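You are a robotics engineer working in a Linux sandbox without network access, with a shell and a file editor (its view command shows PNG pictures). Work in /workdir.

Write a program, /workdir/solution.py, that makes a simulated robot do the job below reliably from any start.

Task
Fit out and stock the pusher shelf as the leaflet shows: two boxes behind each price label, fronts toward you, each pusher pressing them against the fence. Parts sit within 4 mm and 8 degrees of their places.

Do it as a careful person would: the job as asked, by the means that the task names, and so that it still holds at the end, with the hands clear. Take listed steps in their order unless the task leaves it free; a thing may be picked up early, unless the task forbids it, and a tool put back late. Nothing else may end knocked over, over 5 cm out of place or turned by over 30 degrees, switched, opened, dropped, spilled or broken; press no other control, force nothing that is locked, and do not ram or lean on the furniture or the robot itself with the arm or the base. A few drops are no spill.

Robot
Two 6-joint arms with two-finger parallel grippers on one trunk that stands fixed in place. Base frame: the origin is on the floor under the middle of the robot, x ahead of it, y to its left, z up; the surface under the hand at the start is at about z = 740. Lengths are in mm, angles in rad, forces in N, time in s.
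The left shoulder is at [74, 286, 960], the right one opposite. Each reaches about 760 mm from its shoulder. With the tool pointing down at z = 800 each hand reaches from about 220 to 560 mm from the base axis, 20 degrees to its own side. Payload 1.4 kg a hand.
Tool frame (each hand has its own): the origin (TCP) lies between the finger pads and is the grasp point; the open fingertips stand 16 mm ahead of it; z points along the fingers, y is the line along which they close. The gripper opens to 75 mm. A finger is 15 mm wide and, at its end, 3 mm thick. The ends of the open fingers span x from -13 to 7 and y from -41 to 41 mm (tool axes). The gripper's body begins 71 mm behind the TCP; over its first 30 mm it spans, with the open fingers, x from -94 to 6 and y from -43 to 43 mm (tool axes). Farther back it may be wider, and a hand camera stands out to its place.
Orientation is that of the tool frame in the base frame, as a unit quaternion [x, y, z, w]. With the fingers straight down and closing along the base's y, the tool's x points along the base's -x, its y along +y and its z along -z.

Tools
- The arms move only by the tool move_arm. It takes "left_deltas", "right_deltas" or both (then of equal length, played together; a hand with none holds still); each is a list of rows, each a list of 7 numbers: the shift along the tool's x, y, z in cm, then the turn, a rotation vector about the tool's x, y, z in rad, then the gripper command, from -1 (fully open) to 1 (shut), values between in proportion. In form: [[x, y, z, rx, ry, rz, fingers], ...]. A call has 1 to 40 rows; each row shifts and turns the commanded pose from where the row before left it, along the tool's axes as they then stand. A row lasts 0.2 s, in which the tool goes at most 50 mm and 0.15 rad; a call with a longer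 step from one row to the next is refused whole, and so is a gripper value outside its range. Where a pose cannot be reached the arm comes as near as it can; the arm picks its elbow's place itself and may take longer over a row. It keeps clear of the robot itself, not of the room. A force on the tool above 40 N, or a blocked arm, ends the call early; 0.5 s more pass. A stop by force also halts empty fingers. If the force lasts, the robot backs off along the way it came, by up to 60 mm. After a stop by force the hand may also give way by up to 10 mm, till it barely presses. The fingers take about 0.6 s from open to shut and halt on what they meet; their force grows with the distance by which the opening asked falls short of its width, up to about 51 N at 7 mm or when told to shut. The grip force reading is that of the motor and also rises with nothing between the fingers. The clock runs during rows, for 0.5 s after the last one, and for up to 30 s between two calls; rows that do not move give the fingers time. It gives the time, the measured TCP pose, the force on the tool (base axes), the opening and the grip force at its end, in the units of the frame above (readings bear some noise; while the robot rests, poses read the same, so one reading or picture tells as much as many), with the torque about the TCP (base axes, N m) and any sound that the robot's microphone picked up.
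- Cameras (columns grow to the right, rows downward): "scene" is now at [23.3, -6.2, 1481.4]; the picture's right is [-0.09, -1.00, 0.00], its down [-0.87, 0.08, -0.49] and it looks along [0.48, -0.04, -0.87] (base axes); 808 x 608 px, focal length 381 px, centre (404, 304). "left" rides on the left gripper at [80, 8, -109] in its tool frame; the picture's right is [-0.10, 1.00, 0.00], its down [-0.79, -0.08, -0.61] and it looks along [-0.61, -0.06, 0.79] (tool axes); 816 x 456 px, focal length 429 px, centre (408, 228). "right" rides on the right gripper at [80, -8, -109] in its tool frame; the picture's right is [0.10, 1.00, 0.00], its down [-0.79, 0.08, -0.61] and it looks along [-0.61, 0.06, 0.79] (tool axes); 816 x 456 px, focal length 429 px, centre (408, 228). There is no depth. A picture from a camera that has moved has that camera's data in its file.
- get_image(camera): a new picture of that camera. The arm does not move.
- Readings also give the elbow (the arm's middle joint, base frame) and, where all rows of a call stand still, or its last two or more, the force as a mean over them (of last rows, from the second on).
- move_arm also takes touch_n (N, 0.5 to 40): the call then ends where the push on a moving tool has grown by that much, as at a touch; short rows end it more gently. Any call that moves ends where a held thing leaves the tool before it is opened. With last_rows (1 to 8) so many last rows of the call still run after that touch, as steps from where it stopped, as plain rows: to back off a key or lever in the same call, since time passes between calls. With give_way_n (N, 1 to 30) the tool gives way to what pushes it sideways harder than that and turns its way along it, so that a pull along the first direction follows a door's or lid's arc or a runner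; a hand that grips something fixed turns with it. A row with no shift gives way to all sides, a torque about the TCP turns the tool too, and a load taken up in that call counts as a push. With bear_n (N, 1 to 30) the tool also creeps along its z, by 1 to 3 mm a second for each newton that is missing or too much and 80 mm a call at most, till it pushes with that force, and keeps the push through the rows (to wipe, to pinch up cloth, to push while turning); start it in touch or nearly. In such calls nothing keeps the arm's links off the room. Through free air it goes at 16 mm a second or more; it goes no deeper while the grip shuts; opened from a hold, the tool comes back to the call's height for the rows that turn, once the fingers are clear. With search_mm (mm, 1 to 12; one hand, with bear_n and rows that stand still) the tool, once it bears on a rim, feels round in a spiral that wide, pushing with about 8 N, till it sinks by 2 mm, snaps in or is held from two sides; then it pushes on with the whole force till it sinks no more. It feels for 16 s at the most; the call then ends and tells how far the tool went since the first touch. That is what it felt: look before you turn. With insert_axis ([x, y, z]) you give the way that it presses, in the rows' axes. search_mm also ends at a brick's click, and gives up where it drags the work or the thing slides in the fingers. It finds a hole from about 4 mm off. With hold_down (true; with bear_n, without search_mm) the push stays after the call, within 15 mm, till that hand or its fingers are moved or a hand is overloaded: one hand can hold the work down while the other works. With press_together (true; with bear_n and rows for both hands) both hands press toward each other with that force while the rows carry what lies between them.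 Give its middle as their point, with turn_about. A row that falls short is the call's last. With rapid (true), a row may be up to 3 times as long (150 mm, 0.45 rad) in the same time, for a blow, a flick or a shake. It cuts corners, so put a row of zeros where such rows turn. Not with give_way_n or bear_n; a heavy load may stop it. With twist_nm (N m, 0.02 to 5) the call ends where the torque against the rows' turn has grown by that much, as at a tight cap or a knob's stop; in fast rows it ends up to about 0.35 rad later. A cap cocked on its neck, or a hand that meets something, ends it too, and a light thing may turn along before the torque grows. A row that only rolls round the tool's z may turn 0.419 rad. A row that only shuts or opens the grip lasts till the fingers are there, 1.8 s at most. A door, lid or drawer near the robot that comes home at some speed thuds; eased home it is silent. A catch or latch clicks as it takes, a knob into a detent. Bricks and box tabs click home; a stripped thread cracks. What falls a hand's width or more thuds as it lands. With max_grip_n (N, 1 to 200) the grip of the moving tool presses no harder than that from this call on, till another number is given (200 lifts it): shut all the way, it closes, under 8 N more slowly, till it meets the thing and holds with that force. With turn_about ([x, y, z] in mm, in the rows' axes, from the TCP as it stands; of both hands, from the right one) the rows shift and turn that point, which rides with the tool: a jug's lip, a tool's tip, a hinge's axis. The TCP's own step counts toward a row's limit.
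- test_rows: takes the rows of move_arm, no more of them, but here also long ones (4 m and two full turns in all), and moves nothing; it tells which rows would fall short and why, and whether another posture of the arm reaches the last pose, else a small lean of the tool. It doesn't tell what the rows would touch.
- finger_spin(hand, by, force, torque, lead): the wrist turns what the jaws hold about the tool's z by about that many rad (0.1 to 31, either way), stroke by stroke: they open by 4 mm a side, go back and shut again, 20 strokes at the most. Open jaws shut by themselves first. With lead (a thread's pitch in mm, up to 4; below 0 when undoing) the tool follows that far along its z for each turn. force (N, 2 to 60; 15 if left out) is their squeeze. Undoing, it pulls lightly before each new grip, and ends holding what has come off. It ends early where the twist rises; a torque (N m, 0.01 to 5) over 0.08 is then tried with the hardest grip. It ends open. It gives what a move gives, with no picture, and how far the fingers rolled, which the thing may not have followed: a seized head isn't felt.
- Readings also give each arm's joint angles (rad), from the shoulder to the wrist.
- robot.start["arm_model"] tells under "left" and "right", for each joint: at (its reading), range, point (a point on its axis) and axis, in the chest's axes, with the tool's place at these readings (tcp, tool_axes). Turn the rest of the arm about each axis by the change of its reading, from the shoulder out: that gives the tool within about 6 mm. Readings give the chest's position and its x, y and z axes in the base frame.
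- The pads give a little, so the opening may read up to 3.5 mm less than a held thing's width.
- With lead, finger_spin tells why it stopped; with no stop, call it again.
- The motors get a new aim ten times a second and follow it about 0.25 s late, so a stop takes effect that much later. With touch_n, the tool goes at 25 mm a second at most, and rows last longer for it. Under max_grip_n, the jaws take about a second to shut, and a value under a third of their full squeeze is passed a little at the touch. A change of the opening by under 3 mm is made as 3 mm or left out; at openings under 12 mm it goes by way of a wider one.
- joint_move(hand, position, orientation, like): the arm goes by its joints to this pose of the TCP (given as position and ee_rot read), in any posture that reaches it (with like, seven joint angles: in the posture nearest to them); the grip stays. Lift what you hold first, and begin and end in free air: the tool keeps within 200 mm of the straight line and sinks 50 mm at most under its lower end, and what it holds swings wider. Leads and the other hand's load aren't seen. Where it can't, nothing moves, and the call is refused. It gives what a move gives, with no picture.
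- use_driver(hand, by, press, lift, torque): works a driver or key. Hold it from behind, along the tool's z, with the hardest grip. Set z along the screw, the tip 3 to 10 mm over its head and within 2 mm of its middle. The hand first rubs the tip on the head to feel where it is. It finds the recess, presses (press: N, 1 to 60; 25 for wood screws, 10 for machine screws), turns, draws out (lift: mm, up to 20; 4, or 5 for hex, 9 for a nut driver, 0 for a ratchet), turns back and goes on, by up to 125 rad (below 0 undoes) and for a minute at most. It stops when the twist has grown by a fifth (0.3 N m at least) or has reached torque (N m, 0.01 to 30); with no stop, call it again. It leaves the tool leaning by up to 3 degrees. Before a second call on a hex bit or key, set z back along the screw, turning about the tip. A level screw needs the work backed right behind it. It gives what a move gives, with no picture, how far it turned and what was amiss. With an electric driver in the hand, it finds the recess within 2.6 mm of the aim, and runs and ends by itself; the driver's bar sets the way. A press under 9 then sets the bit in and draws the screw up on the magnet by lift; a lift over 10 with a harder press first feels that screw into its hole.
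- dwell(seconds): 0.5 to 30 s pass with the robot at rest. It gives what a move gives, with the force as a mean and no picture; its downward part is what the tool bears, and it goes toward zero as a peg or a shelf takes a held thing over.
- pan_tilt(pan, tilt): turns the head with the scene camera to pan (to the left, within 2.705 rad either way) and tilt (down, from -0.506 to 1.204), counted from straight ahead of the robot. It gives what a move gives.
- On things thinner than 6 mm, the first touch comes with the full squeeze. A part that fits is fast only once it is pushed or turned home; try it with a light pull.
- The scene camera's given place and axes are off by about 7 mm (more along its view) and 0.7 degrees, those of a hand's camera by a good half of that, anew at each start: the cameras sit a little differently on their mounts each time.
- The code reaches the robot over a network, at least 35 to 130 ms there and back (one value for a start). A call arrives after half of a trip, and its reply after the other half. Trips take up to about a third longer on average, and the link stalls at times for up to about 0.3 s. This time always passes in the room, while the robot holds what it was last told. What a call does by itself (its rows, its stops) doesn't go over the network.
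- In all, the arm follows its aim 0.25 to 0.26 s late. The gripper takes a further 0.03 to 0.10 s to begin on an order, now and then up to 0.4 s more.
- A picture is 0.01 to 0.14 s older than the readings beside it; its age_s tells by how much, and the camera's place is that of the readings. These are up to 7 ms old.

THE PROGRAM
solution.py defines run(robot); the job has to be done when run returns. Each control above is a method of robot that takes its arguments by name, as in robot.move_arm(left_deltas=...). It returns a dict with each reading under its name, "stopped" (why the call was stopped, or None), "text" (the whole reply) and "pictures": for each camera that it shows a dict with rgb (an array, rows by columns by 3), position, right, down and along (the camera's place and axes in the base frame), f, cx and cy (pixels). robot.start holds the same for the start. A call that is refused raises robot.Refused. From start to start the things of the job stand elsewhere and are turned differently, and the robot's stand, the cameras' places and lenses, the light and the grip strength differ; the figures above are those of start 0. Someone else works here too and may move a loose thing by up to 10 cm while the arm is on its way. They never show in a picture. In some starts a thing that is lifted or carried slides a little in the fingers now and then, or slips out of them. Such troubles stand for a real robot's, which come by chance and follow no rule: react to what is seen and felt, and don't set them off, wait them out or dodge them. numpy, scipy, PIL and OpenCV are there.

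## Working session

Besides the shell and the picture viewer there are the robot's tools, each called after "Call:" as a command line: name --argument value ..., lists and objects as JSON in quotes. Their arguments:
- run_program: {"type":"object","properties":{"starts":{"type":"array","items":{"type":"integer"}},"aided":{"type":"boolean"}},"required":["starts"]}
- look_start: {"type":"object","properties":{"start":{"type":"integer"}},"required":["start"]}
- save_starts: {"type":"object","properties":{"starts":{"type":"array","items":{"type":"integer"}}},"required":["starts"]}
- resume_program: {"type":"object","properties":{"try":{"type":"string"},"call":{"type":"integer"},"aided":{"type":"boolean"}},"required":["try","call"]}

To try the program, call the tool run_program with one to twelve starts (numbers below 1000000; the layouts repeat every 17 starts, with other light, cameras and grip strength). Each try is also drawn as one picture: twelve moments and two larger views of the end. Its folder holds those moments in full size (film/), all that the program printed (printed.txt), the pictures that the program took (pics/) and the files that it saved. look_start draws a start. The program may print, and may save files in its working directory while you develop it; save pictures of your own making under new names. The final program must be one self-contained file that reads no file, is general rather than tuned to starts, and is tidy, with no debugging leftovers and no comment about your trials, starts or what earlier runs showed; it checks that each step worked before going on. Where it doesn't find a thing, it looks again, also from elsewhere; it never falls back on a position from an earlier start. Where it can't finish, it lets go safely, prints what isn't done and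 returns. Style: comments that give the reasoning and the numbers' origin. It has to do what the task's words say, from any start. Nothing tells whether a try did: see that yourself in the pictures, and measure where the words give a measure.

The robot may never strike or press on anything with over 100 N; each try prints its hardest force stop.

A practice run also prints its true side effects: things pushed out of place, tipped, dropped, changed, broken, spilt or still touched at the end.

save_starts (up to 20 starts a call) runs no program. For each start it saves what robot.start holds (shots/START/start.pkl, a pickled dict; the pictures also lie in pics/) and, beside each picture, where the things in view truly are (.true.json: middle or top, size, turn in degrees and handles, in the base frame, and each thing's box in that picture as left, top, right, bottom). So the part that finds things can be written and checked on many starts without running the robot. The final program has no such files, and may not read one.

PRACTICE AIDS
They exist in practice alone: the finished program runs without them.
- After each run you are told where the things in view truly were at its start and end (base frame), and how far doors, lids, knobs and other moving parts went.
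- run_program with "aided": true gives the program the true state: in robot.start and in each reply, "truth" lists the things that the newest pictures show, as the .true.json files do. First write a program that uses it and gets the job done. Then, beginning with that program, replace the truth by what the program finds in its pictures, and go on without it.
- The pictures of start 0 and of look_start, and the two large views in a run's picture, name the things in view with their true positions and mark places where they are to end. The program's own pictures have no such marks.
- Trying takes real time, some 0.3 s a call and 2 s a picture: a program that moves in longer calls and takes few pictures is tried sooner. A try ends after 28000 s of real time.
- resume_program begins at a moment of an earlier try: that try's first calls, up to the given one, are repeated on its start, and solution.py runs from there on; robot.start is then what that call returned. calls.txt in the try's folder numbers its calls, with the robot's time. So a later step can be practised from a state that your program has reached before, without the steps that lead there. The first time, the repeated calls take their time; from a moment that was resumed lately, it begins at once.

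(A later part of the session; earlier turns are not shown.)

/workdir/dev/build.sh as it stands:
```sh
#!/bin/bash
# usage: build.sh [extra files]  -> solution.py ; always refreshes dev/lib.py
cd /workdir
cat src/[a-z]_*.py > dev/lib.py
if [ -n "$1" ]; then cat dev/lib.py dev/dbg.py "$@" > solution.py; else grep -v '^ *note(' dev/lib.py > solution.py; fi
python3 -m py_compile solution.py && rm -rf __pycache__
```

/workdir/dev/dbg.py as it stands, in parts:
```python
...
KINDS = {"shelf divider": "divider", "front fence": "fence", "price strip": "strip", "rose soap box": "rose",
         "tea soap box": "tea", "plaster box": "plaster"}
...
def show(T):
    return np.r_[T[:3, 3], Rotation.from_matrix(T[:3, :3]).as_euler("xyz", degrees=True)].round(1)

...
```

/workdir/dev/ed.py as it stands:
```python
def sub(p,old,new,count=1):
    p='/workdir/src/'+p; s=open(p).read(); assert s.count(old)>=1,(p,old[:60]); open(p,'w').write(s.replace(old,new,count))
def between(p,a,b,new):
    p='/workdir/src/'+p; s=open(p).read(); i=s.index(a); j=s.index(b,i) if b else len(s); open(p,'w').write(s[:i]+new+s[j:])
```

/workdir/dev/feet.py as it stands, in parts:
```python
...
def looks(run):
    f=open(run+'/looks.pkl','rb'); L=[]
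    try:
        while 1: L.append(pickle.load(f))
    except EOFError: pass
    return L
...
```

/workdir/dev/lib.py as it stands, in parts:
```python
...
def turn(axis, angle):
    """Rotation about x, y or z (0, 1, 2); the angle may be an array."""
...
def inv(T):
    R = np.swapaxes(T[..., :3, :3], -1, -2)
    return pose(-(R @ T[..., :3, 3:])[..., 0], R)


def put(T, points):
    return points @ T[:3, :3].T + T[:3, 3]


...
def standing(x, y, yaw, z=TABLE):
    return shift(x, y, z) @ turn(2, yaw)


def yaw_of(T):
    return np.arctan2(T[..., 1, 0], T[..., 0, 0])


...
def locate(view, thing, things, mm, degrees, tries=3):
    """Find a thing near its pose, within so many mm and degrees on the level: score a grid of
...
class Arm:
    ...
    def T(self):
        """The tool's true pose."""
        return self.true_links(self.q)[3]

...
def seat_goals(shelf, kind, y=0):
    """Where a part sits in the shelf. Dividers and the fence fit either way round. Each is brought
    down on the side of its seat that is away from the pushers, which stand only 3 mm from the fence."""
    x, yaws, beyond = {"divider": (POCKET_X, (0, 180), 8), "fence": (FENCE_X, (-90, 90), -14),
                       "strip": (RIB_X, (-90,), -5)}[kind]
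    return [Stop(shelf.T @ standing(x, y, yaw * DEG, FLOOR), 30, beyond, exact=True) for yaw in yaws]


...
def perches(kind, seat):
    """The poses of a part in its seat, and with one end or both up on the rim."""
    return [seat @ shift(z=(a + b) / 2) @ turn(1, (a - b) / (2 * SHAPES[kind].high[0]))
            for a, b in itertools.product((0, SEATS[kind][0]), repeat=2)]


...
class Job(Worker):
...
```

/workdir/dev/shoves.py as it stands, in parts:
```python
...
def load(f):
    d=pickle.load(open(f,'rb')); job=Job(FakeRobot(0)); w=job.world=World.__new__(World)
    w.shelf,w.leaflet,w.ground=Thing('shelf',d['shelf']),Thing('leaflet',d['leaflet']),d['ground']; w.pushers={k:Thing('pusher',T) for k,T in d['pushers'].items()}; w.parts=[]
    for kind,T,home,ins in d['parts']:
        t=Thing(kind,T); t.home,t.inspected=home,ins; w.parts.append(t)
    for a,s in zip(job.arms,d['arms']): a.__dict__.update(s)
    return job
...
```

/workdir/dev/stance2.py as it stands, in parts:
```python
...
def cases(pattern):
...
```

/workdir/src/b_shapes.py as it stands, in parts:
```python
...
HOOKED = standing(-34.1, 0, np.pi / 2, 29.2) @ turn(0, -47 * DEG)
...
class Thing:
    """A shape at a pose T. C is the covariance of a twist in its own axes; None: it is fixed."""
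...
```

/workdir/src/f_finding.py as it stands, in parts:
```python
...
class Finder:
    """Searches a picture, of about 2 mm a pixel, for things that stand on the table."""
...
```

```bash
cd /workdir && cat src/b_shapes.py; cat dev/stance2.py; diff <(cat bak/022_r054/*.py 2>/dev/null) <(cat src/[a-z]_*.py) | head -220
```

```text
# ------------------------------------------------------------------ shapes

def block(x, y, z):
    return np.array(list(itertools.product(x, y, z)), float)


def across(outline, y):
    """Prism from an outline in x and z."""
    return np.array([(x, side, z) for x, z in outline for side in y], float)


class Shape:
    """A union of convex solids, each given by its corners. Faces of one tint that lie flush
    show no edge between them."""

    def __init__(self, solids, tints=None):
        planes, first, edges, tint, count = [], [], [], [], 0
        for k, corners in enumerate(solids):
            faces = ConvexHull(corners).equations
            faces = faces[np.unique(faces.round(4) + 0.0, axis=0, return_index=True)[1]]
            on = (np.abs(corners @ faces[:, :3].T + faces[:, 3]) < 1e-3).astype(int)
            edges += list(np.argwhere(np.triu(on @ on.T >= 2, 1)) + count)
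            first.append(len(planes))
            planes += list(faces)
            tint += [tints[k] if tints else 0] * len(faces)
            count += len(corners)
        self.solids, self.corners = solids, np.vstack(solids)
        self.planes, self.first, self.edges, self.tint = map(np.array, (planes, first, edges, tint))
        spans = np.abs(np.diff(self.corners[self.edges], axis=1)[:, 0])
        self.lengthwise = spans[:, 0] > 0.9 * np.linalg.norm(spans, axis=1)
        self.owner = np.searchsorted(self.first, np.arange(len(planes)), "right") - 1
        self.low, self.high = self.corners.min(0), self.corners.max(0)

    def hit(self, origin, rays):
        """How far along each ray the shape is met (inf: not at all), and on which face."""
        depth, face = np.full(len(rays), np.inf), np.zeros(len(rays), int)
        a, b = ((bound - origin) / (rays + 1e-12) for bound in (self.low - 1, self.high + 1))
        near = np.nonzero(np.minimum(a, b).max(1) < np.maximum(a, b).min(1))[0]
        if len(near):
            slope = rays[near] @ self.planes[:, :3].T + 1e-12
            reach = -(self.planes[:, :3] @ origin + self.planes[:, 3]) / slope
            inward = np.where(slope < 0, reach, -np.inf)
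            enter = np.maximum.reduceat(inward, self.first, 1)
            leave = np.minimum.reduceat(np.where(slope > 0, reach, np.inf), self.first, 1)
            enter[(enter > leave) | (enter < 0)] = np.inf
            depth[near] = enter.min(1)
            face[near] = np.where(self.owner == enter.argmin(1)[:, None], inward, -np.inf).argmax(1)
        return depth, face


# The kit's measures come from fitting these shapes to close pictures from all sides.
# Shelf axes: x away from the robot, y to the left, the origin on the table.
FLOOR, DECK = 10.0, 22.0                        # heights of the slots' floor and of the lanes
POCKET_X, POCKET_YS = 74, (163, 37, -89, -163)
FENCE_X, RIB_X = -19.2, -41.15
FENCE_FACE = FENCE_X + 1.8                      # where the boxes' fronts end up
LANES = {"rose": 100, "tea": -26, "plaster": -126}   # as the price labels read from the left
PUSHER_X, PUSHER_LOCK = -7.65, 134.5            # its plate at rest, and its way to the lock


def shelf_shape():
    wide, high = (-179.2, 179.2), (FLOOR, DECK)
    solids = [block((-48, 166.7), wide, (0, FLOOR)),
              block((RIB_X - 1, RIB_X + 1), (-160, 160), (FLOOR, 26.8))]
    solids += [block(x, wide, high) for x in ((-31.2, -26.4), (-12, -9.1), (156.7, 166.7))]
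    solids += [block((-26.4, -12), (170.6 * s, 179.2 * s), high) for s in (-1, 1)]
    rims = [wide[1]] + [y + 9.4 * s for y in POCKET_YS for s in (1, -1)] + [wide[0]]
    solids += [block((-9.1, 156.7), rims[k:k + 2], high) for k in range(0, 10, 2)]
    tracks = [block((-7, 153.7), (y - 5.9, y + 5.9), (DECK - 1, DECK + 0.05)) for y in LANES.values()]
    return Shape(solids + tracks, [0] * len(solids) + [1] * 3)


def pusher_shape():
    angles = (np.arange(8) + 0.5) * np.pi / 4
    spring = across(np.c_[15.45 + 12.1 * np.cos(angles), 39.5 + 12.1 * np.sin(angles)], (-10, 10))
    return Shape([block((-2.35, 2.35), (-21.4, 21.4), (23, 93.7)),
                  block((2.35, 31.35), (-15.9, 15.9), (23, 26.8)), spring], [0, 0, 1])


def slab(length, thickness, z):
    return block((-length / 2, length / 2), (-thickness / 2, thickness / 2), z)


# Loose things stand on z = 0 with their length along x; a printed front faces their -y.
SHAPES = {
    "shelf": shelf_shape(),
    "pusher": pusher_shape(),
    "leaflet": Shape([np.array([(x, y + back, z) for x in (-211, 211) for back in (0, 1)
                                for y, z in ((-84.4, 1), (66, 263))], float)]),
    "divider": Shape([slab(163, 16, (0, 12)),
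                      across([(-80, 12), (80, 12), (80, 50), (66, 66), (-66, 66), (-80, 50)],
                             (-1.45, 1.45))]),
    "fence": Shape([slab(340, 12, (0, 12)), slab(340, 3.6, (12, 46))]),
    "strip": Shape([slab(328, 10.8, (0, 30))]),
    "rose": Shape([slab(118, 42, (0, 82))]),
    "tea": Shape([slab(118, 42, (0, 82))]),
    "plaster": Shape([slab(66, 40, (0, 90))]),
    # What has fallen flat lies with its foot toward its -y.
    "fallen strip": Shape([slab(328, 30, (0, 10.8))]),
    "fallen rose": Shape([slab(118, 82, (0, 42))]),
    "fallen tea": Shape([slab(118, 82, (0, 42))]),
    "fallen plaster": Shape([slab(66, 90, (0, 40))]),
}
# The fence lies on its foot's shoulder and its top edge, 7 degrees past the level.
SHAPES["fallen fence"] = Shape([put(shift(z=6.7) @ turn(0, -97 * DEG) @ shift(z=-6), solid)
                                for solid in SHAPES["fence"].solids])
# Its pose if it has tipped off the shelf's front: the top edge on the table, the shoulder on the rib.
HOOKED = standing(-34.1, 0, np.pi / 2, 29.2) @ turn(0, -47 * DEG)

# How things go in: the height of the rim above their seat, the height below which an end is surely
# in (the soft arm's readings sink up to 6 mm into what they press on), 1 if the ends go inside the
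# rim and -1 if over it, and the pitch (degrees) that keeps one end above the rim as the other enters.
SEATS = {"divider": (12, 6.5, 1, 5.5), "fence": (12, 6.5, 1, 2.8), "strip": (17, 7.5, -1, 3.2),
         "rose": (54, 48.5, 1, 8), "tea": (54, 48.5, 1, 8), "plaster": (54, 48.5, 1, 13)}

# Sections of a finger from the tip up: z, x range, y range outward from the pad's tip.
FINGER = [(14.8, (-5.6, 6.5), (0, 2.8)), (-12.1, (-29.3, 6.6), (0.8, 7.5)),
          (-48, (-52, 6.8), (1.9, 22.3)), (-63, (-92, 6.8), (2.3, 22.5))]


def stocked_travel(lane):
    """How far back two boxes that stand against the fence hold their pusher."""
    return FENCE_FACE + 4 * SHAPES[lane].high[1] - SHAPES["pusher"].low[0] - PUSHER_X


def finger_solids(opening):
    solids = []
    for s in (-1, 1):
        rings = [block(x, s * (opening / 2 + np.array(y)), [z]) for z, x, y in FINGER]
        solids += [np.vstack(rings[k:k + 2]) for k in range(3)]
    return solids


def hand_solids(opening):
    """Fingers, their slides, the gripper's body, its motor and the camera on its stick."""
    half = opening / 2 + 23
    return finger_solids(opening) + [
        block((-94, 7), (-half, half), (-72, -54)), block((-94, 6), (-43, 43), (-101, -71)),
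        block((-78, -10), (-34, 34), (-170, -101)), block((-10, 75), (-14, 14), (-128, -112)),
        block((68, 108), (-24, 24), (-140, -98))]


class Thing:
    """A shape at a pose T. C is the covariance of a twist in its own axes; None: it is fixed."""

    def __init__(self, kind, T, C=None, shape=None):
        self.kind, self.T, self.C, self.shape = kind, T, C, shape or SHAPES[kind]
        self.item = kind.removeprefix("fallen ")                # what it is, however it lies
        self.home = None                        # the step that has put it in its place
        self.inspected = False                  # whether a hand's camera has confirmed place and front

    def become(self, kind, T):
        self.kind, self.shape, self.T = kind, SHAPES[kind], T

    @property
    def on_shelf(self):
        return self.T[2, 3] > TABLE + FLOOR / 2
exec(open('/workdir/dev/feet.py').read().split("def cases")[0])
def cases(pattern):
    for run in sorted(glob.glob(pattern)):
        pics=sorted([p for p in glob.glob(run+'/pics/*.png') if not p.split('/')[-1].startswith('000')],key=lambda p:int(p.split('/')[-1].split('_')[0]))
        for l in looks(run):
            if l['wanted'] is None or not l['before'][l['wanted']][0].endswith('fence') or l['reach']!=25 or l['before'][l['wanted']][2]: continue
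            things=[Thing(b[0],T) for b,T in zip(l['before'],l['after'])]
            v=View(picture(pics[l['pic']-1])); v.T=l['T']; v.C=l['C']
            v.hidden=v.cover([put(v.T@inv(l['arm']['mount']@twist(l['arm']['x'][18:])),s) for s in hand_solids(l['arm']['opening'])[:8]],4)
            yield run,l,v,things[l['wanted']],things
if __name__=='__main__':
  ims=[]
  for run,l,v,t,things in cases(sys.argv[1]):
    shelf=things[0]; others=[u for u in things if u is not t]
    tr=[u for u in l['truth'] or [] if KINDS.get(u['name'])=='fence']
    if not tr: continue
    tr=tr[0]; c=put(inv(l['frame']@shelf.T),np.array(tr['centre']))
    if c[2]<30 and tr['tilt']<100: continue
    wall=shelf.T@standing(-27,0,-np.pi/2,DECK); seat=shelf.T@standing(FENCE_X,0,-np.pi/2,DECK)
    out=[]
    for kind,T,mm in [("fence",seat,12),("fence",wall,12),("fallen fence",shelf.T@HOOKED,12),("fence",shelf.T@standing(c[0],c[1],tr['yaw']*DEG,DECK),3)]:
        r=Thing(kind,T); m,n=locate(v,r,others+[r],mm,mm/4.8)
        d=show(inv(shelf.T)@r.T)
        out.append(f"{m:.2f}/{n:3d}({d[0]:3.0f},{d[1]:3.0f},{d[5]:3.0f})")
    print(run[-9:],l['call'],*out,c.round(),tr['yaw'],tr['tilt'])
    if tr['tilt']==0 and len(ims)<6: ims.append(overlay(v,[shelf,r],others+[r],k=1))
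  Image.fromarray(np.vstack([np.hstack(ims[k:k+2]) for k in range(0,6,2)])).save('pics/a.png')
259a260,264
> # The fence lies on its foot's shoulder and its top edge, 7 degrees past the level.
> SHAPES["fallen fence"] = Shape([put(shift(z=6.7) @ turn(0, -97 * DEG) @ shift(z=-6), solid)
>                                 for solid in SHAPES["fence"].solids])
> # Its pose if it has tipped off the shelf's front: the top edge on the table, the shoulder on the rib.
> HOOKED = standing(-34.1, 0, np.pi / 2, 29.2) @ turn(0, -47 * DEG)
1004c1009,1010
< # A soap box swings in the fingers unless it is held over its middle.
---
> # A soap box swings in the fingers unless it is held over its middle. A fallen fence is taken by its
> # foot, which stands 4 mm proud of its plate.
1009a1016
>     "fallen fence": [(0, 12, (15, 30, 45, 60), 25.5)],
1045a1053,1056
>     def fits(self, opening):
>         """Whether the shut fingers have got the thing. The pads give by up to 3.5 mm."""
>         return max(self.width - 3.5, 1) < opening < self.span + 2.5
> 
1273c1284
<                     and (thing.item == "strip" or all(map(self.tipping, ends)))
---
>                     and (thing.item not in LANES or all(map(self.tipping, ends)))
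1282c1293
<     """Where a hand may hold a fallen strip out to the other: above the pushers, midway between the
---
>     """Where a hand may hold a fallen part out to the other: above the pushers, midway between the
1366c1377,1378
<         across, up = {"fence": ([0], [0.6]), "divider": ([-2.5, 0, 2.5], [0, 1])}.get(kind, ([-0.6, 0.6], [1]))
---
>         across, up = {"fence": ([0], [0.6]), "fallen fence": ([0.35, 0.8], [0.4]),
>                       "divider": ([-2.5, 0, 2.5], [0, 1])}.get(kind, ([-0.6, 0.6], [1]))
1395c1407,1409
<         sides = shape.corners[shape.corners[:, 2] == shape.high[2], 1]
---
>         if kind == "fallen fence":                              # its foot may lie on either side
>             lines = np.vstack([lines, lines @ turn(2, np.pi)])
>         sides = shape.corners[shape.corners[:, 2] > shape.high[2] - 2, 1]
1467c1481
<     if thing.kind in ("divider", "fence"):                      # alike on both sides
---
>     if thing.item in ("divider", "fence"):                      # they bear no print
1621,1627c1635,1644
<     def check_stance(self, view, strip):
<         """A dropped strip may lie flat, which looks much the same from above, or have caught on its rib.
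<         Keep the stance that explains the most edge points in a hand's picture."""
<         others, seat = [t for t in self.things if t is not strip], self.shelf.T @ standing(RIB_X, 0, -np.pi / 2, FLOOR)
<         rivals = [Thing(kind, standing(*strip.T[:2, 3], yaw_of(strip.T))) for kind in ("strip", "fallen strip")]
<         if np.linalg.norm((strip.T - seat)[:2, 3]) < 60:
<             rivals += [Thing("strip", T) for T in perches("strip", seat)]
---
>     def check_stance(self, view, part):
>         """A dropped strip or fence may lie flat, which looks much the same from above, or have caught
>         in its seat. Keep the stance that explains the most edge points in a hand's picture."""
>         item, others = part.item, [t for t in self.things if t is not part]
>         seat, level = seat_goals(self.shelf, item)[0].T, standing(*part.T[:2, 3], yaw_of(part.T))
>         rivals = [Thing(item, level), Thing("fallen " + item, level)]
>         if item == "fence":
>             rivals += [Thing("fallen fence", T) for T in (level @ turn(2, np.pi), self.shelf.T @ HOOKED)]
>         if np.linalg.norm((part.T - seat)[:2, 3]) < 60:
>             rivals += [Thing(item, T) for T in perches(item, seat)]
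1630,1633c1647,1650
<             if match > 0.48 and match * count > 1.1 * np.prod(view.found[strip]):
<                 note("   stance", strip.kind, *view.found[strip], rival.kind, show(rival.T), match, count)
<                 strip.become(rival.kind, rival.T)
<                 view.found[strip] = match, count
---
>             if match > 0.48 and match * count > 1.1 * np.prod(view.found[part]):
>                 note("   stance", part.kind, *view.found[part], rival.kind, show(rival.T), match, count)
>                 part.become(rival.kind, rival.T)
>                 view.found[part] = match, count
1823c1840
<             if thing.item == "strip":
---
>             if thing.item in ("strip", "fence"):
1884a1902,1903
>         if not thing.on_shelf:
>             self.source = thing.T
1897a1917,1918
>         if thing.kind == "fallen fence":        # a fingertip slides along the plate up to the foot
>             self.glide(arm, thing.T @ shift(z=-8) @ grip.take, step=4)
1900c1921
<         check(-3.5 < arm.opening - grip.width < 2.5 + grip.span - grip.width, "the fingers missed")
---
>         check(grip.fits(arm.opening), "the fingers missed")
2057,2058d2077
<         if not thing.on_shelf:
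<             self.source = thing.T
2085c2104
<         """Hold the fallen strip out to the other hand, which takes it by its thickness and sets it down upright."""
---
>         """Hold a fallen part out to the other hand, which takes it by its thickness and sets it down upright."""
2087,2088c2106,2107
<         strip, taker = giver.held, self.arms[giver.side > 0]
<         upright = strip.T @ shift(0, strip.shape.low[1], strip.shape.high[2] / 2) @ turn(0, -np.pi / 2)
---
>         part, taker = giver.held, self.arms[giver.side > 0]
>         upright = part.T @ shift(0, part.shape.low[1], part.shape.high[2] / 2) @ turn(0, -np.pi / 2)
2090c2109
<         grips = [g for g in grips_for("strip") if abs(g.T[0, 3] - inv(giver.grip)[0, 3]) > 80]
---
>         grips = [g for g in grips_for(part.item) if abs(g.T[0, 3] - inv(giver.grip)[0, 3]) > 80]
2092c2111
<         check(costs.min() < np.inf, "the other hand can't reach the strip")
---
>         check(costs.min() < np.inf, f"the other hand can't reach the {part.item}")
2095d2113
<         note("hand over", giver.name, show(inv(giver.grip)), show(grip.T), show(stop.T))
2102,2103c2120
<         taken = abs(taker.opening - grip.width) < 3.5
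<         note("   taken", taken, taker.opening, tw(inv(T) @ taker.T))
---
>         taken = grip.fits(taker.opening)
2106c2123
<             strip.become("strip", taker.T @ inv(grip.T))
---
>             part.become(part.item, taker.T @ inv(grip.T))
2110,2111c2127,2128
<         check(taken, "the other hand missed the strip")
<         taker.hold(strip, inv(grip.T), grip.release)
---
>         check(taken, f"the other hand missed the {part.item}")
>         taker.hold(part, inv(grip.T), grip.release)
2117c2134,2135
<         check(thing.item == "strip" or thing.kind != thing.item, f"no {thing.item} is within reach")
---
>         fallen = thing.kind != thing.item
>         check(fallen or thing.item == "strip", f"no {thing.item} is within reach")
2119,2120c2137,2138
<         goals, self.source, thing.inspected = meetings(), thing.T, False
<         if thing.kind == "fallen strip" and (leg := planner.first_leg(goals, np.inf)):
---
>         goals, thing.inspected = meetings(), False
>         if fallen and thing.kind in PINCHES and (leg := planner.first_leg(goals, np.inf)):
```

```bash
cd /workdir && dev/build.sh >/dev/null; OMP_NUM_THREADS=1 timeout 560 python3 dev/stance2.py 'runs/05[89]_*' 2>&1 | tail -70
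```

```text
58_start0 138 0.20/419(-24, -8,-90) 0.19/419(-24,  1,-90) 0.50/334(-34, -1, 90) 0.11/446(-47, -1,-90) [-49.  -1.  20.] -90.0 144
58_start0 141 0.19/532(-24,  3,-90) 0.22/536(-26,  3,-89) 0.55/430(-34, -1, 90) 0.14/584(-47, -0,-90) [-49.  -1.  20.] -90.0 144
58_start0 144 0.19/515(-28,  3,-90) 0.18/513(-28, -7,-90) 0.59/293(-34, -1, 90) 0.18/570(-47, -2,-90) [-49.  -1.  20.] -90.0 144
8_start13 123 0.37/398(-18,  8,-90) 0.29/398(-18, -6,-90) 0.62/328(-34,  2, 90) 0.19/440(-47,  2,-90) [-49.   2.  20.] -90.0 144
8_start13 126 0.28/554(-32,  5,-90) 0.16/512(-36, -3,-89) 0.57/439(-34,  2, 90) 0.11/578(-48,  1,-90) [-49.   2.  20.] -90.0 144
8_start13 135 0.38/427(-16,  7,-90) 0.37/427(-16,  7,-90) 0.61/363(-34,  2, 90) 0.16/465(-47,  2,-90) [-49.   2.  20.] -90.0 144
58_start2 134 0.31/382(-17,  4,-90) 0.31/381(-17,  4,-90) 0.61/330(-34,  0, 90) 0.19/441(-52,  0,-90) [-49.   0.  20.] -90.0 144
58_start2 137 0.22/520(-25, -3,-90) 0.22/520(-25, -3,-90) 0.66/403(-35,  0, 90) 0.14/544(-47,  0,-90) [-49.   0.  20.] -90.0 144
58_start2 140 0.20/426(-30,  4,-90) 0.23/355(-35, -5,-90) 0.65/336(-35,  0, 90) 0.19/437(-46, -1,-90) [-49.   0.  20.] -90.0 144
58_start2 156 0.25/408(-16,  2,-90) 0.28/407(-16, -2,-90) 0.61/344(-34,  0, 90) 0.26/439(-47, -2,-90) [-49.   0.  20.] -90.0 144
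58_start2 159 0.28/506(-19, -3,-90) 0.25/507(-19, -3,-90) 0.68/413(-35,  0, 90) 0.19/575(-51, -2,-90) [-49.   0.  20.] -90.0 144
58_start2 162 0.20/531(-17, -7,-90) 0.27/532(-18, -6,-90) 0.60/366(-34,  0, 90) 0.21/551(-46, -0,-90) [-49.   0.  20.] -90.0 144
58_start6 126 0.48/435(-27,  3,-91) 0.48/435(-27,  3,-91) 0.29/328(-34,  1, 90) 0.48/435(-27,  3,-91) [-27.   3.  45.] -91.0 0
58_start7 130 0.28/375(-18,  7,-90) 0.27/375(-18,  7,-90) 0.56/323(-34, -5, 90) 0.14/428(-47, -5,-90) [-49.  -5.  20.] -90.0 144
58_start7 133 0.29/501(-17, -7,-90) 0.28/501(-17, -7,-90) 0.59/424(-34, -5, 90) 0.25/581(-52, -3,-90) [-49.  -5.  20.] -90.0 144
58_start7 152 0.27/411(-15,  4,-90) 0.25/412(-15, -6,-90) 0.56/348(-34, -5, 90) 0.17/448(-46, -5,-90) [-49.  -5.  20.] -90.0 144
58_start7 155 0.20/534(-29,  0,-90) 0.17/485(-29,  0,-90) 0.63/368(-34, -5, 90) 0.15/575(-47, -4,-90) [-49.  -5.  20.] -90.0 144
58_start7 159 0.28/504(-17,  4,-90) 0.27/510(-17, -2,-90) 0.59/426(-34, -5, 90) 0.19/583(-50, -3,-90) [-49.  -5.  20.] -90.0 144
58_start9 159 0.47/397(-28, -2,-88) 0.45/397(-28, -2,-88) 0.30/335(-33, -0, 90) 0.48/396(-28, -2,-88) [-27.  -2.  45.] -88.0 0
58_start9 162 0.53/533(-28, -2,-88) 0.51/533(-28, -2,-88) 0.29/417(-33,  5, 90) 0.54/533(-28, -2,-88) [-27.  -2.  45.] -88.0 0
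59_start0 239 0.41/429(-25, -5,-91) 0.41/429(-25, -4,-91) 0.31/334(-33,  0, 90) 0.40/429(-25, -4, 89) [-24.  -5.  45.] 89.0 0
59_start0 242 0.40/543(-24, -4,-91) 0.40/544(-24, -4,-91) 0.20/437(-32, -5, 90) 0.40/543(-24, -4, 89) [-24.  -5.  45.] 89.0 0
59_start0 245 0.36/531(-25, -5,-90) 0.36/531(-26, -5,-90) 0.26/349(-35,  2, 90) 0.36/533(-25, -5, 89) [-24.  -5.  45.] 89.0 0
59_start0 258 0.42/394(-24, -4,-91) 0.42/394(-25, -4,-91) 0.26/336(-33,  1, 90) 0.41/394(-24, -4, 89) [-24.  -5.  45.] 89.0 0
59_start0 262 0.39/478(-26, -5,-91) 0.38/478(-26, -5,-91) 0.21/300(-34,  1, 90) 0.39/478(-26, -5, 89) [-24.  -5.  45.] 89.0 0
59_start0 265 0.41/518(-25, -4,-91) 0.41/518(-25, -4,-91) 0.20/397(-34, -4, 90) 0.42/518(-24, -4, 89) [-24.  -5.  45.] 89.0 0
9_start14 134 0.29/416(-18,  5,-90) 0.30/417(-18, -4,-90) 0.62/330(-34,  2, 90) 0.16/453(-51,  2, 90) [-49.   2.  20.] 90.0 144
9_start14 411 0.50/423(-26, -1,-90) 0.49/423(-26, -1,-90) 0.32/343(-33,  1, 90) 0.50/423(-26, -1, 90) [-25.  -2.  45.] 90.0 0
9_start14 446 0.23/356(-32, -0,-89) 0.24/356(-34,  3,-90) 0.34/342(-28, -3, 90) 0.24/423(-29, -4, 90) [-28.  -4.  33.] 90.0 156
9_start14 449 0.16/454(-11,  6,-90) 0.40/529(-41, -7,-90) 0.25/291(-28, -9, 90) 0.24/503(-28, -4, 90) [-28.  -4.  33.] 90.0 156
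9_start14 452 0.28/437(-31, -4,-90) 0.27/443(-35, -5,-90) 0.36/417(-28, -6, 90) 0.27/437(-31, -4, 90) [-28.  -4.  33.] 90.0 156
59_start2 128 0.32/384(-17,  2,-90) 0.30/382(-18, -5,-90) 0.62/326(-34, -6, 90) 0.25/442(-52, -7,-90) [-49.  -6.  20.] -90.0 144
59_start2 418 0.48/418(-30,  1,-90) 0.48/418(-30,  1,-90) 0.32/330(-33,  2, 90) 0.49/417(-30,  2,-90) [-28.   2.  45.] -90.0 0
59_start6 120 0.45/419(-27,  2,-92) 0.44/419(-27,  2,-92) 0.26/322(-40, -3, 90) 0.46/418(-27,  2,-92) [-26.   2.  45.] -92.0 0
59_start6 123 0.38/497(-27,  1,-92) 0.36/497(-27,  1,-92) 0.26/376(-36, -3, 89) 0.39/498(-26,  2,-92) [-26.   2.  45.] -92.0 0
59_start6 126 0.43/488(-27,  2,-92) 0.41/487(-27,  2,-92) 0.22/307(-34, -4, 90) 0.45/488(-27,  2,-92) [-26.   2.  45.] -92.0 0
59_start7 225 0.47/398(-29, -6,-92) 0.45/398(-29, -6,-92) 0.28/325(-35, -3, 89) 0.49/398(-29, -6,-92) [-28.  -6.  45.] -92.0 0
59_start7 229 0.43/499(-28, -5,-92) 0.37/490(-30, -7,-92) 0.25/362(-37, -1, 89) 0.45/500(-28, -5,-92) [-28.  -6.  45.] -92.0 0
59_start7 232 0.50/513(-29, -5,-92) 0.48/513(-29, -5,-92) 0.23/436(-35, -5, 89) 0.49/513(-29, -5,-92) [-28.  -6.  45.] -92.0 0
59_start7 306 0.28/410(-18, -4,-90) 0.26/410(-18,  1,-90) 0.64/335(-35,  0, 90) 0.13/459(-47,  0,-90) [-49.  -0.  20.] -90.0 144
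59_start9 156 0.34/402(-16,  1,-90) 0.32/402(-16,  1,-90) 0.30/326(-40,  3, 90) 0.32/401(-16, -1,-90) [-17.  -1.  43.] -90.0 14
59_start9 159 0.31/532(-16, -1,-90) 0.30/532(-16, -1,-90) 0.27/423(-31,  2, 90) 0.32/532(-16, -1,-90) [-17.  -1.  43.] -90.0 14
59_start9 162 0.39/432(-14,  0,-90) 0.27/454(-36,  5,-90) 0.28/357(-31, -1, 90) 0.38/432(-14,  0,-90) [-17.  -1.  43.] -90.0 14
59_start9 171 0.32/441(-16, -0,-90) 0.31/442(-16,  0,-90) 0.29/373(-30,  3, 90) 0.30/441(-16, -0,-90) [-17.  -1.  43.] -90.0 14
59_start9 175 0.48/443(-16, -1,-90) 0.47/443(-16, -1,-90) 0.35/367(-31, -1, 90) 0.49/443(-16, -1,-90) [-17.  -1.  43.] -90.0 14
59_start9 193 0.30/420(-21, -1,-90) 0.32/415(-15, -1,-90) 0.34/305(-30, -0, 90) 0.31/415(-15, -1,-90) [-17.  -1.  43.] -90.0 14
59_start9 196 0.30/542(-16, -1,-90) 0.30/542(-16, -1,-90) 0.52/302(-30,  8, 90) 0.30/542(-16, -1,-90) [-17.  -1.  43.] -90.0 14
59_start9 199 0.30/530(-14,  2,-90) 0.15/396(-36, -0,-90) 0.37/322(-31, -8, 90) 0.23/532(-16, -2,-90) [-17.  -1.  43.] -90.0 14
```

```bash
cd /workdir && cat dev/feet.py | head -40; cat dev/dropfence.py; ls dev; ls runs | tail -30; df -h . | tail -1
```

```text
exec(open('/workdir/dev/data.py').read())
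def looks(run):
    f=open(run+'/looks.pkl','rb'); L=[]
    try:
        while 1: L.append(pickle.load(f))
    except EOFError: pass
    return L
def cases(pattern):
    for run in sorted(glob.glob(pattern)):
        pics=sorted([p for p in glob.glob(run+'/pics/*.png') if not p.split('/')[-1].startswith('000')],key=lambda p:int(p.split('/')[-1].split('_')[0]))
        for l in looks(run):
            if l['wanted'] is None or not l['before'][l['wanted']][0].startswith('fallen'): continue
            things=[Thing(b[0],T) for b,T in zip(l['before'],l['after'])]
            v=View(picture(pics[l['pic']-1])); v.T=l['T']
            v.hidden=v.cover([put(v.T@inv(l['arm']['mount']@twist(l['arm']['x'][18:])),s) for s in hand_solids(l['arm']['opening'])[:8]],4)
            yield run,l['call'],v,things[l['wanted']],things
if __name__=='__main__':
    tiles=[]
    for run,call,v,t,things in cases('runs/034_*'):
        long,half,top=t.shape.high; eye=put(inv(t.T),v.T[:3,3]); side=np.sign(eye[1])
        x=np.arange(-60,60,0.75)*-side; z=np.arange(44,-2,-0.75)
        P=put(t.T,block(x,[side*half],z)); im=sample(v.image,v.pixels(P)).reshape(len(x),len(z),3).transpose(1,0,2)
        im=np.clip(im*1.4,0,255).astype(np.uint8).copy()
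        cv2.putText(im,f"{run[-2:]} {call} {abs(eye[1]-side*half)/np.linalg.norm(eye):.2f}",(0,9),0,0.3,(255,255,0))
        tiles.append(im)
    tiles=tiles[::max(1,len(tiles)//96)][:112]
    while len(tiles)%8: tiles.append(tiles[0]*0)
    Image.fromarray(np.vstack([np.hstack(tiles[k:k+8]) for k in range(0,len(tiles),8)])).save('/tmp/a.png')

# ---- lets the fence go at a random moment of its carry, again and again
import random
DROPS = 5
def truth_of(job, item):
    job.park(job.arms); job.robot.get_image(camera="scene")
    S = SPY.frame @ job.world.shelf.T
    return [((np.array(t["centre"]) - S[:3, 3]).round().tolist(), t["yaw"], t["tilt"]) for t in SPY.truth or [] if KINDS.get(t["name"]) == item]

class Done(Exception): pass
_seat = Worker.seat_part
DROPPED = [0]
def seat_part(self, arm, stop):
    global DROPS
    if arm.held.kind == "fence":
        if DROPS == 0:
            print("fine"); self.put_back(arm); raise Done
        DROPS -= 1
        x, z = random.choice([(random.uniform(-55, -14), random.uniform(30, 60)), (random.uniform(-16, -4), random.uniform(18, 32))])
        T = shift(x, random.uniform(-8, 8), z) @ stop.T @ turn(2, random.uniform(-2, 2) * DEG) @ turn(0, random.uniform(-3, 3) * DEG)
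        if DROPS % 5 == 2: T = shift(-75, 0, 30) @ stop.T @ turn(0, random.choice((-30, 30)) * DEG)
        self.glide(arm, arm.tool_for(T))
        print("drop", SPY.calls, show(inv(self.world.shelf.T) @ T)[[0, 2]].round(), end=" ")
        held, arm.held = arm.held, None
        arm.open_to(16); arm.move(shift(z=40) @ arm.T); arm.held = held; DROPPED[0] = 1
        held.T = T
        try: arm.open_to(0); arm.play(arm.still(3))
        finally: held.T = standing(*T[:2, 3], yaw_of(T))
    return _seat(self, arm, stop)
Worker.seat_part = seat_part
_look = Job.look_round
def look_round(self):
    if DROPPED[0]: print("  ->", truth_of(self, "fence")); DROPPED[0] = 0
    _look(self)
Job.look_round = look_round
_stages = Job.stages_left
Job.stages_left = lambda self: [s for s in _stages(self) if "divider 1" not in s] if self.world else []
_attempt = Job.attempt
FAILS = [0]
def attempt(self, name, action):
    ok = _attempt(self, name, action)
    FAILS[0] = FAILS[0] + 1 if not ok else 0 if name != "looking round" else FAILS[0]
    if DROPPED[0]: FAILS[0] = 0
    if FAILS[0] > 2 or (name == "looking round" and not ok) or SPY.calls > 900: print("given up", truth_of(self, "fence")); raise Done
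    return ok
Job.attempt = attempt
_run2 = run
def run(robot):
    with contextlib.suppress(Done): _run2(robot)
aided.py
ba.py
ba1.py
ba2.py
ba3.py
ba4.py
ba5.py
ba6.py
bak.sh
base0.py
base1.py
build.sh
closed.py
collect.py
data.py
dbg.py
drop.py
dropfence.py
e1.py
e2.py
e3.py
e4.py
e5.py
ed.py
facedata.py
faces.pkl
faces.py
facetest.py
far.py
feet.py
feet2.py
fencefind.py
findtest.py
flip.py
gives.py
gives2.py
goals.py
groove.py
groove2.py
groove3.py
heldtest.py
inhand0.py
ins.py
kin.py
layouts.py
lib.py
lint.py
lock.py
lockmargin.py
log.py
looks.py
margin.py
mont.py
pecks.py
pics.sh
pinch.py
plan.py
plansim.py
ps.sh
range.sh
relcfg.py
relneg.py
relprobe.py
relprobe2.py
relprobe3.py
reltest.py
seat0.py
seated4.py
shove2.py
shove3.py
shoves.py
sidetest.py
slants.py
slides.sh
stance.py
stance2.py
untilfence.py
vis0.py
zoom.py
051_start181
052_start181
053_start181
054_start199
054_start200
054_start201
054_start203
054_start204
054_start205
054_start206
054_start209
054_start210
054_start211
054_start214
054_start215
055_start214
056_start214
057_start214
058_start0
058_start13
058_start2
058_start6
058_start7
058_start9
059_start0
059_start14
059_start2
059_start6
059_start7
059_start9
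/dev/vda        252G   21G   62G  25% /
```

```bash
cd /workdir && ls runs/*/looks.pkl | sed 's/_start.*//' | uniq -c | tail -20; cat dev/fencefind.py; cat > dev/stance3.py <<'E'
exec(open('/workdir/dev/stance2.py').read().split("if __name__")[0])
for run,l,v,t,things in cases(sys.argv[1]):
    shelf=things[0]; others=[u for u in things if u is not t]
    tr=[u for u in l['truth'] or [] if KINDS.get(u['name'])=='fence']
    if not tr or tr[0]['tilt']>3: continue
    c=put(inv(l['frame']@shelf.T),np.array(tr[0]['centre']))
    if c[2]>30: continue
    level=standing(*t.T[:2,3],yaw_of(t.T))
    rivals=[Thing("fence",level),Thing("fallen fence",level),Thing("fallen fence",level@turn(2,np.pi)),Thing("fallen fence",shelf.T@HOOKED)]
    seat=seat_goals(shelf,"fence")[0].T
    if np.linalg.norm((t.T-seat)[:2,3])<60: rivals+=[Thing("fence",T) for T in perches("fence",seat)]
    out=[]; t0=time.process_time()
    for r in rivals:
        m,n=locate(v,r,others+[r],*((12,2.5) if r.on_shelf else (25,5)))
        out.append(f"{m:.2f}/{m*n:3.0f}")
    f=l['found'][l['wanted']] if 'found' in l else None
    print(run[-12:],l['call'],t.kind,f if f is None else f"{f[0]:.2f}/{f[0]*f[1]:3.0f}",'|',*out,c.round(),f"{time.process_time()-t0:.1f}s")
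E
python3 - <<'E'
import pickle,glob
f=open(sorted(glob.glob('/workdir/runs/046_*/looks.pkl'))[0],'rb'); l=pickle.load(f); print(l.keys()); print(type(l.get('found')))
E
```

```text
      2 runs/035
      8 runs/036
      4 runs/038
      6 runs/039
      6 runs/040
      5 runs/041
     12 runs/042
      6 runs/043
     12 runs/046
      1 runs/047
      1 runs/048
      1 runs/050
      1 runs/051
      1 runs/052
      1 runs/053
      1 runs/055
      1 runs/056
      1 runs/057
      6 runs/058
      6 runs/059
exec(open('/workdir/dev/data.py').read())
def test(s,pic,tag):
    r=FakeRobot(s%17); arms=[Arm(r,n) for n in SIDE]
    for a in arms: a.q=PARK
    v=View(pic); v.hidden=v.cover(STAND[:1]+[s for a in arms for s in a.solids()],3); f=Finder(v)
    try: w=World(f); w.survey(f)
    except Trouble as e: print(s,e); return
    kinds=[t.kind for t in w.parts if t.item=='fence']
    w.parts=[t for t in w.parts if t.item not in ('fence','divider')]
    out=[f.search(k,w.things,lambda p:w.within(p,-260,320,640)) for k in ('fence','fallen fence')]
    print(tag,kinds,*[f"{r:.2f} {show(t.T)[[0,1,5]] if t else None}" for r,t in out],flush=True)
if sys.argv[1]=='f':
    for s,run in ((214,'054_start214'),(145,'044_start145')):
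        for p in sorted(glob.glob(f'/workdir/runs/{run}/pics/*_scene.png'))[-2:]: test(s,picture(p),p[-30:])
else:
    for s,d,pic in list(sets())[-90:][int(sys.argv[1])::2]:
        if 'start181' not in d: test(s,pic,d[-12:])
dict_keys(['call', 'pic', 'before', 'after', 'arm', 'T', 'C', 'truth', 'frame', 'reach', 'bias_pic', 'wanted', 'held'])
<class 'NoneType'>
```

```bash
cd /workdir && (OMP_NUM_THREADS=1 timeout 560 python3 dev/stance3.py 'runs/046_*' > /tmp/s1.txt 2>&1 & OMP_NUM_THREADS=1 timeout 560 python3 dev/stance3.py 'runs/04[23]_*' > /tmp/s2.txt 2>&1; wait; cat /tmp/s1.txt /tmp/s2.txt)
```

```text
046_start166 73 fence None | 0.62/263 0.23/ 70 0.29/ 86 0.33/103 [-91.   4.  23.] 0.9s
046_start167 73 fence None | 0.56/230 0.29/ 85 0.21/ 86 0.31/ 89 [-89. -11.  23.] 0.8s
046_start168 76 fence None | 0.67/227 0.33/ 81 0.19/ 55 0.38/108 [-93.  64.  23.] 0.7s
046_start169 78 fence None | 0.56/227 0.24/ 63 0.24/ 90 0.26/ 73 [-84.  17.  23.] 0.7s
046_start169 361 fence None | 0.59/239 0.25/ 63 0.25/ 94 0.34/101 [-81.  17.  23.] 0.8s
046_start170 81 fence None | 0.55/227 0.28/ 68 0.12/ 31 0.35/107 0.36/ 97 0.35/ 98 0.35/ 99 0.33/109 [-75. -22.  23.] 1.4s
046_start171 79 fence None | 0.53/215 0.28/ 87 0.28/ 85 0.35/ 90 [-114.   51.   23.] 0.8s
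046_start172 75 fence None | 0.54/230 0.23/ 74 0.13/ 41 0.30/ 79 [-111.   74.   23.] 0.8s
046_start173 89 fence None | 0.45/190 0.24/ 76 0.21/ 78 0.27/ 62 [-105.   42.   23.] 0.8s
046_start174 74 fence None | 0.59/245 0.22/ 72 0.23/ 84 0.30/ 79 [-100.  -29.   23.] 0.8s
046_start175 80 fence None | 0.68/279 0.25/ 82 0.24/ 90 0.39/109 [-122.  -78.   23.] 0.7s
046_start176 77 fence None | 0.57/295 0.23/ 80 0.24/ 79 0.23/ 76 [-85.  15.  23.] 0.9s
046_start181 73 fence None | 0.53/274 0.24/ 94 0.18/ 66 0.27/ 74 [-99. -28.  23.] 0.9s
042_start126 75 fence None | 0.50/209 0.24/ 62 0.21/ 82 0.25/ 69 [-80. -33.  23.] 0.9s
042_start127 76 fence None | 0.61/257 0.25/ 77 0.34/ 83 0.38/101 [-95. -20.  23.] 0.7s
042_start128 75 fence None | 0.54/222 0.24/ 75 0.11/ 30 0.31/ 80 [-90. -29.  23.] 0.7s
042_start129 77 fence None | 0.56/228 0.32/ 95 0.21/ 87 0.33/ 90 [-100.    1.   23.] 0.8s
042_start130 78 fence None | 0.45/240 0.20/ 81 0.13/ 54 0.24/ 80 [-99. -28.  23.] 1.1s
042_start131 78 fence None | 0.48/194 0.22/ 69 0.28/ 81 0.32/ 84 [-87.   3.  23.] 0.7s
042_start132 79 fence None | 0.61/254 0.31/ 92 0.34/ 83 0.39/109 [-91.   4.  23.] 0.7s
042_start133 77 fence None | 0.46/199 0.27/ 82 0.17/ 74 0.27/ 78 [-89. -11.  23.] 0.8s
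042_start134 74 fence None | 0.55/190 0.29/ 73 0.22/ 57 0.35/ 97 [-93.  64.  23.] 0.7s
042_start135 72 fence None | 0.50/198 0.24/ 60 0.19/ 72 0.32/ 86 [-84.  17.  23.] 0.8s
042_start136 78 fence None | 0.60/243 0.28/ 67 0.13/ 33 0.37/105 0.22/ 43 0.34/ 92 0.36/ 96 0.38/122 [-75. -22.  23.] 1.4s
042_start137 83 fence None | 0.55/289 0.27/106 0.16/ 64 0.31/ 74 [-114.   51.   23.] 1.0s
043_start126 78 fence None | 0.51/216 0.24/ 63 0.20/ 77 0.25/ 73 [-80. -33.  23.] 0.8s
043_start129 76 fence None | 0.55/227 0.30/ 90 0.21/ 87 0.34/ 91 [-100.    1.   23.] 0.8s
043_start130 78 fence None | 0.44/238 0.20/ 82 0.12/ 51 0.20/ 62 [-99. -28.  23.] 1.0s
043_start135 73 fence None | 0.50/203 0.25/ 62 0.19/ 73 0.35/ 95 [-84.  17.  23.] 0.8s
043_start137 83 fence None | 0.54/282 0.22/ 90 0.19/ 81 0.30/ 72 [-114.   51.   23.] 1.0s
043_start141 80 fence None | 0.62/256 0.28/ 92 0.24/ 90 0.35/ 99 [-122.  -78.   23.] 0.8s
```

```bash
cd /workdir && python3 - <<'E'
exec(open('dev/ed.py').read())
sub('src/f_finding.py','''            if match > 0.48 and match * count > 1.1 * np.prod(view.found[part]):
''','''            least = 0.4 if rival.kind == "fence" else 0.48      # against the shelf an upright fence shows faintly
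            if match > least and match * count > 1.1 * np.prod(view.found[part]):
''')
E
cat > dev/falseflat.py <<'E'

# ---- the first survey takes the standing fence for a fallen one
class Done(Exception): pass
_search = Finder.search
FIRST = [1]
def search(self, kind, *a, **k):
    rating, thing = _search(self, kind, *a, **k)
    if kind == "fallen fence" and FIRST[0] < 3:
        FIRST[0] += 1
        print("fallen", round(rating, 2), thing and show(thing.T))
        rating = 0.9
    return rating, thing
Finder.search = search
_look = Job.look_round
def look_round(self):
    _look(self)
    print([(t.kind, show(t.T).round().tolist()) for t in self.world.parts if t.item == "fence"])
    print([(t["centre"], t["yaw"]) for t in SPY.truth or [] if KINDS.get(t["name"]) == "fence"])
    raise Done
Job.look_round = look_round
_run2 = run
def run(robot):
    with contextlib.suppress(Done): _run2(robot)
E
dev/build.sh dev/log.py dev/falseflat.py && echo ok; cat dev/log.py | head -60
```

```text
ok

# ---- logging for practice runs
LOG = open("log.txt", "w", buffering=1)
LOOKS = open("looks.pkl", "wb")
def note(*a):
    if a[0] == "   bias": SPY.bias_pic = SPY.pics
    if a[0] == "   found" and a[2] > 0.5: return
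    print(f"[{SPY.calls} {SPY.clock:.0f}]", *[np.round(x, 2) if isinstance(x, (float, np.ndarray)) else x for x in a], file=LOG)

class Spy:
    """Counts calls and keeps the last truth."""
    def __init__(s, robot):
        s.robot, s.start, s.Refused = robot, robot.start, robot.Refused
        s.pics = s.bias_pic = 0
        s.calls, s.clock, s.truth, s.frame = 0, 0, robot.start.get("truth"), None
    def __getattr__(s, name):
        def call(**k):
            r = getattr(s.robot, name)(**k)
            s.calls += 1; s.clock = r.get("clock", s.clock)
            if name == "get_image": s.truth = r.get("truth"); s.pics += 1
            said = [l for l in r["text"].split("\n") if l and not l.startswith(("left_", "right_", "chest", "head", "clock", "left joints", "right joints", "stops so far"))]
            if name != "get_image" and (said or r["stopped"]): note("   SAID", r["stopped"], said)
            return r
        return call

def true_of(thing, beyond=0):
    c = [t for t in SPY.truth or [] if KINDS.get(t["name"]) == thing.item]
    if not c: return None
    T = SPY.frame @ thing.T
    mid = put(T, (thing.shape.low + thing.shape.high) / 2)
    t = min(c, key=lambda t: np.linalg.norm(np.array(t["centre"]) - mid))
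    yaw = t["yaw"] + (90 if thing.kind == "divider" else 0) - yaw_of(T) / DEG
    yaw = (yaw + 180) % 360 - 180 if thing.kind not in ("divider", "fence") and thing.inspected else (yaw + 90) % 180 - 90
    tilt = np.degrees(np.arccos(min(1, T[2, 2]))); d = (np.array(t['centre']) - mid) @ T[:3, :3]
    if max(np.abs(d).max(), abs(yaw)) < beyond: return None
    return f"true-est {d.round(1)} dyaw {yaw:.1f} tilt {t['tilt']} (est {tilt:.0f})"

def keep(view, world, flip):
    Image.fromarray(overlay(view, world.things, k=1, flip=flip)).save(f"o{SPY.calls:04d}.jpg", quality=88)

_sight = Worker.sight
def sight(self, arm, wanted=None, reach=9):
    x0 = arm.T
    w = self.world; before = [(t.kind, t.T, t.home, t.inspected) for t in w.things]; state = {k: v for k, v in arm.__dict__.items() if k not in ("robot", "held", "mishaps", "likeness")}
    view = _sight(self, arm, wanted, reach)
    pickle.dump(dict(call=SPY.calls, pic=SPY.pics, before=before, after=[t.T for t in w.things], arm=state, T=view.T, C=view.C, truth=SPY.truth, frame=SPY.frame, reach=reach, bias_pic=SPY.bias_pic,
                     wanted=w.things.index(wanted) if wanted else None, held=w.things.index(arm.held) if arm.held else None), LOOKS); LOOKS.flush()
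    t = wanted or arm.held
    note("  look", arm.name[0], " ".join(f"{k.kind[:2]}{m:.2f}/{c}" for k, (m, c) in view.found.items() if c > 15), "corr", tw(inv(x0) @ arm.T), true_of(t) if t else "", f"w={arm.opening}")
    keep(view, self.world, True)
    return view
Worker.sight = sight

_survey = Job.survey
def survey(self):
    view = _survey(self)
    w = self.world
    if SPY.truth:
        if SPY.frame is None:
            # rigid map from my world frame to the true one, from the partsTraceback (most recent call last):
  File "<stdin>", line 2, in <module>
  File "<string>", line 2, in sub
FileNotFoundError: [Errno 2] No such file or directory: '/workdir/src/src/f_finding.py'
```

```bash
cd /workdir && python3 - <<'E'
exec(open('dev/ed.py').read())
sub('f_finding.py','''            if match > 0.48 and match * count > 1.1 * np.prod(view.found[part]):
''','''            least = 0.4 if rival.kind == "fence" else 0.48      # against the shelf an upright fence shows faintly
            if match > least and match * count > 1.1 * np.prod(view.found[part]):
''')
E
grep -n "least = 0.4" src/f_finding.py; dev/build.sh dev/log.py dev/falseflat.py && echo ok
```

```text
327:            least = 0.4 if rival.kind == "fence" else 0.48      # against the shelf an upright fence shows faintly
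ok
```

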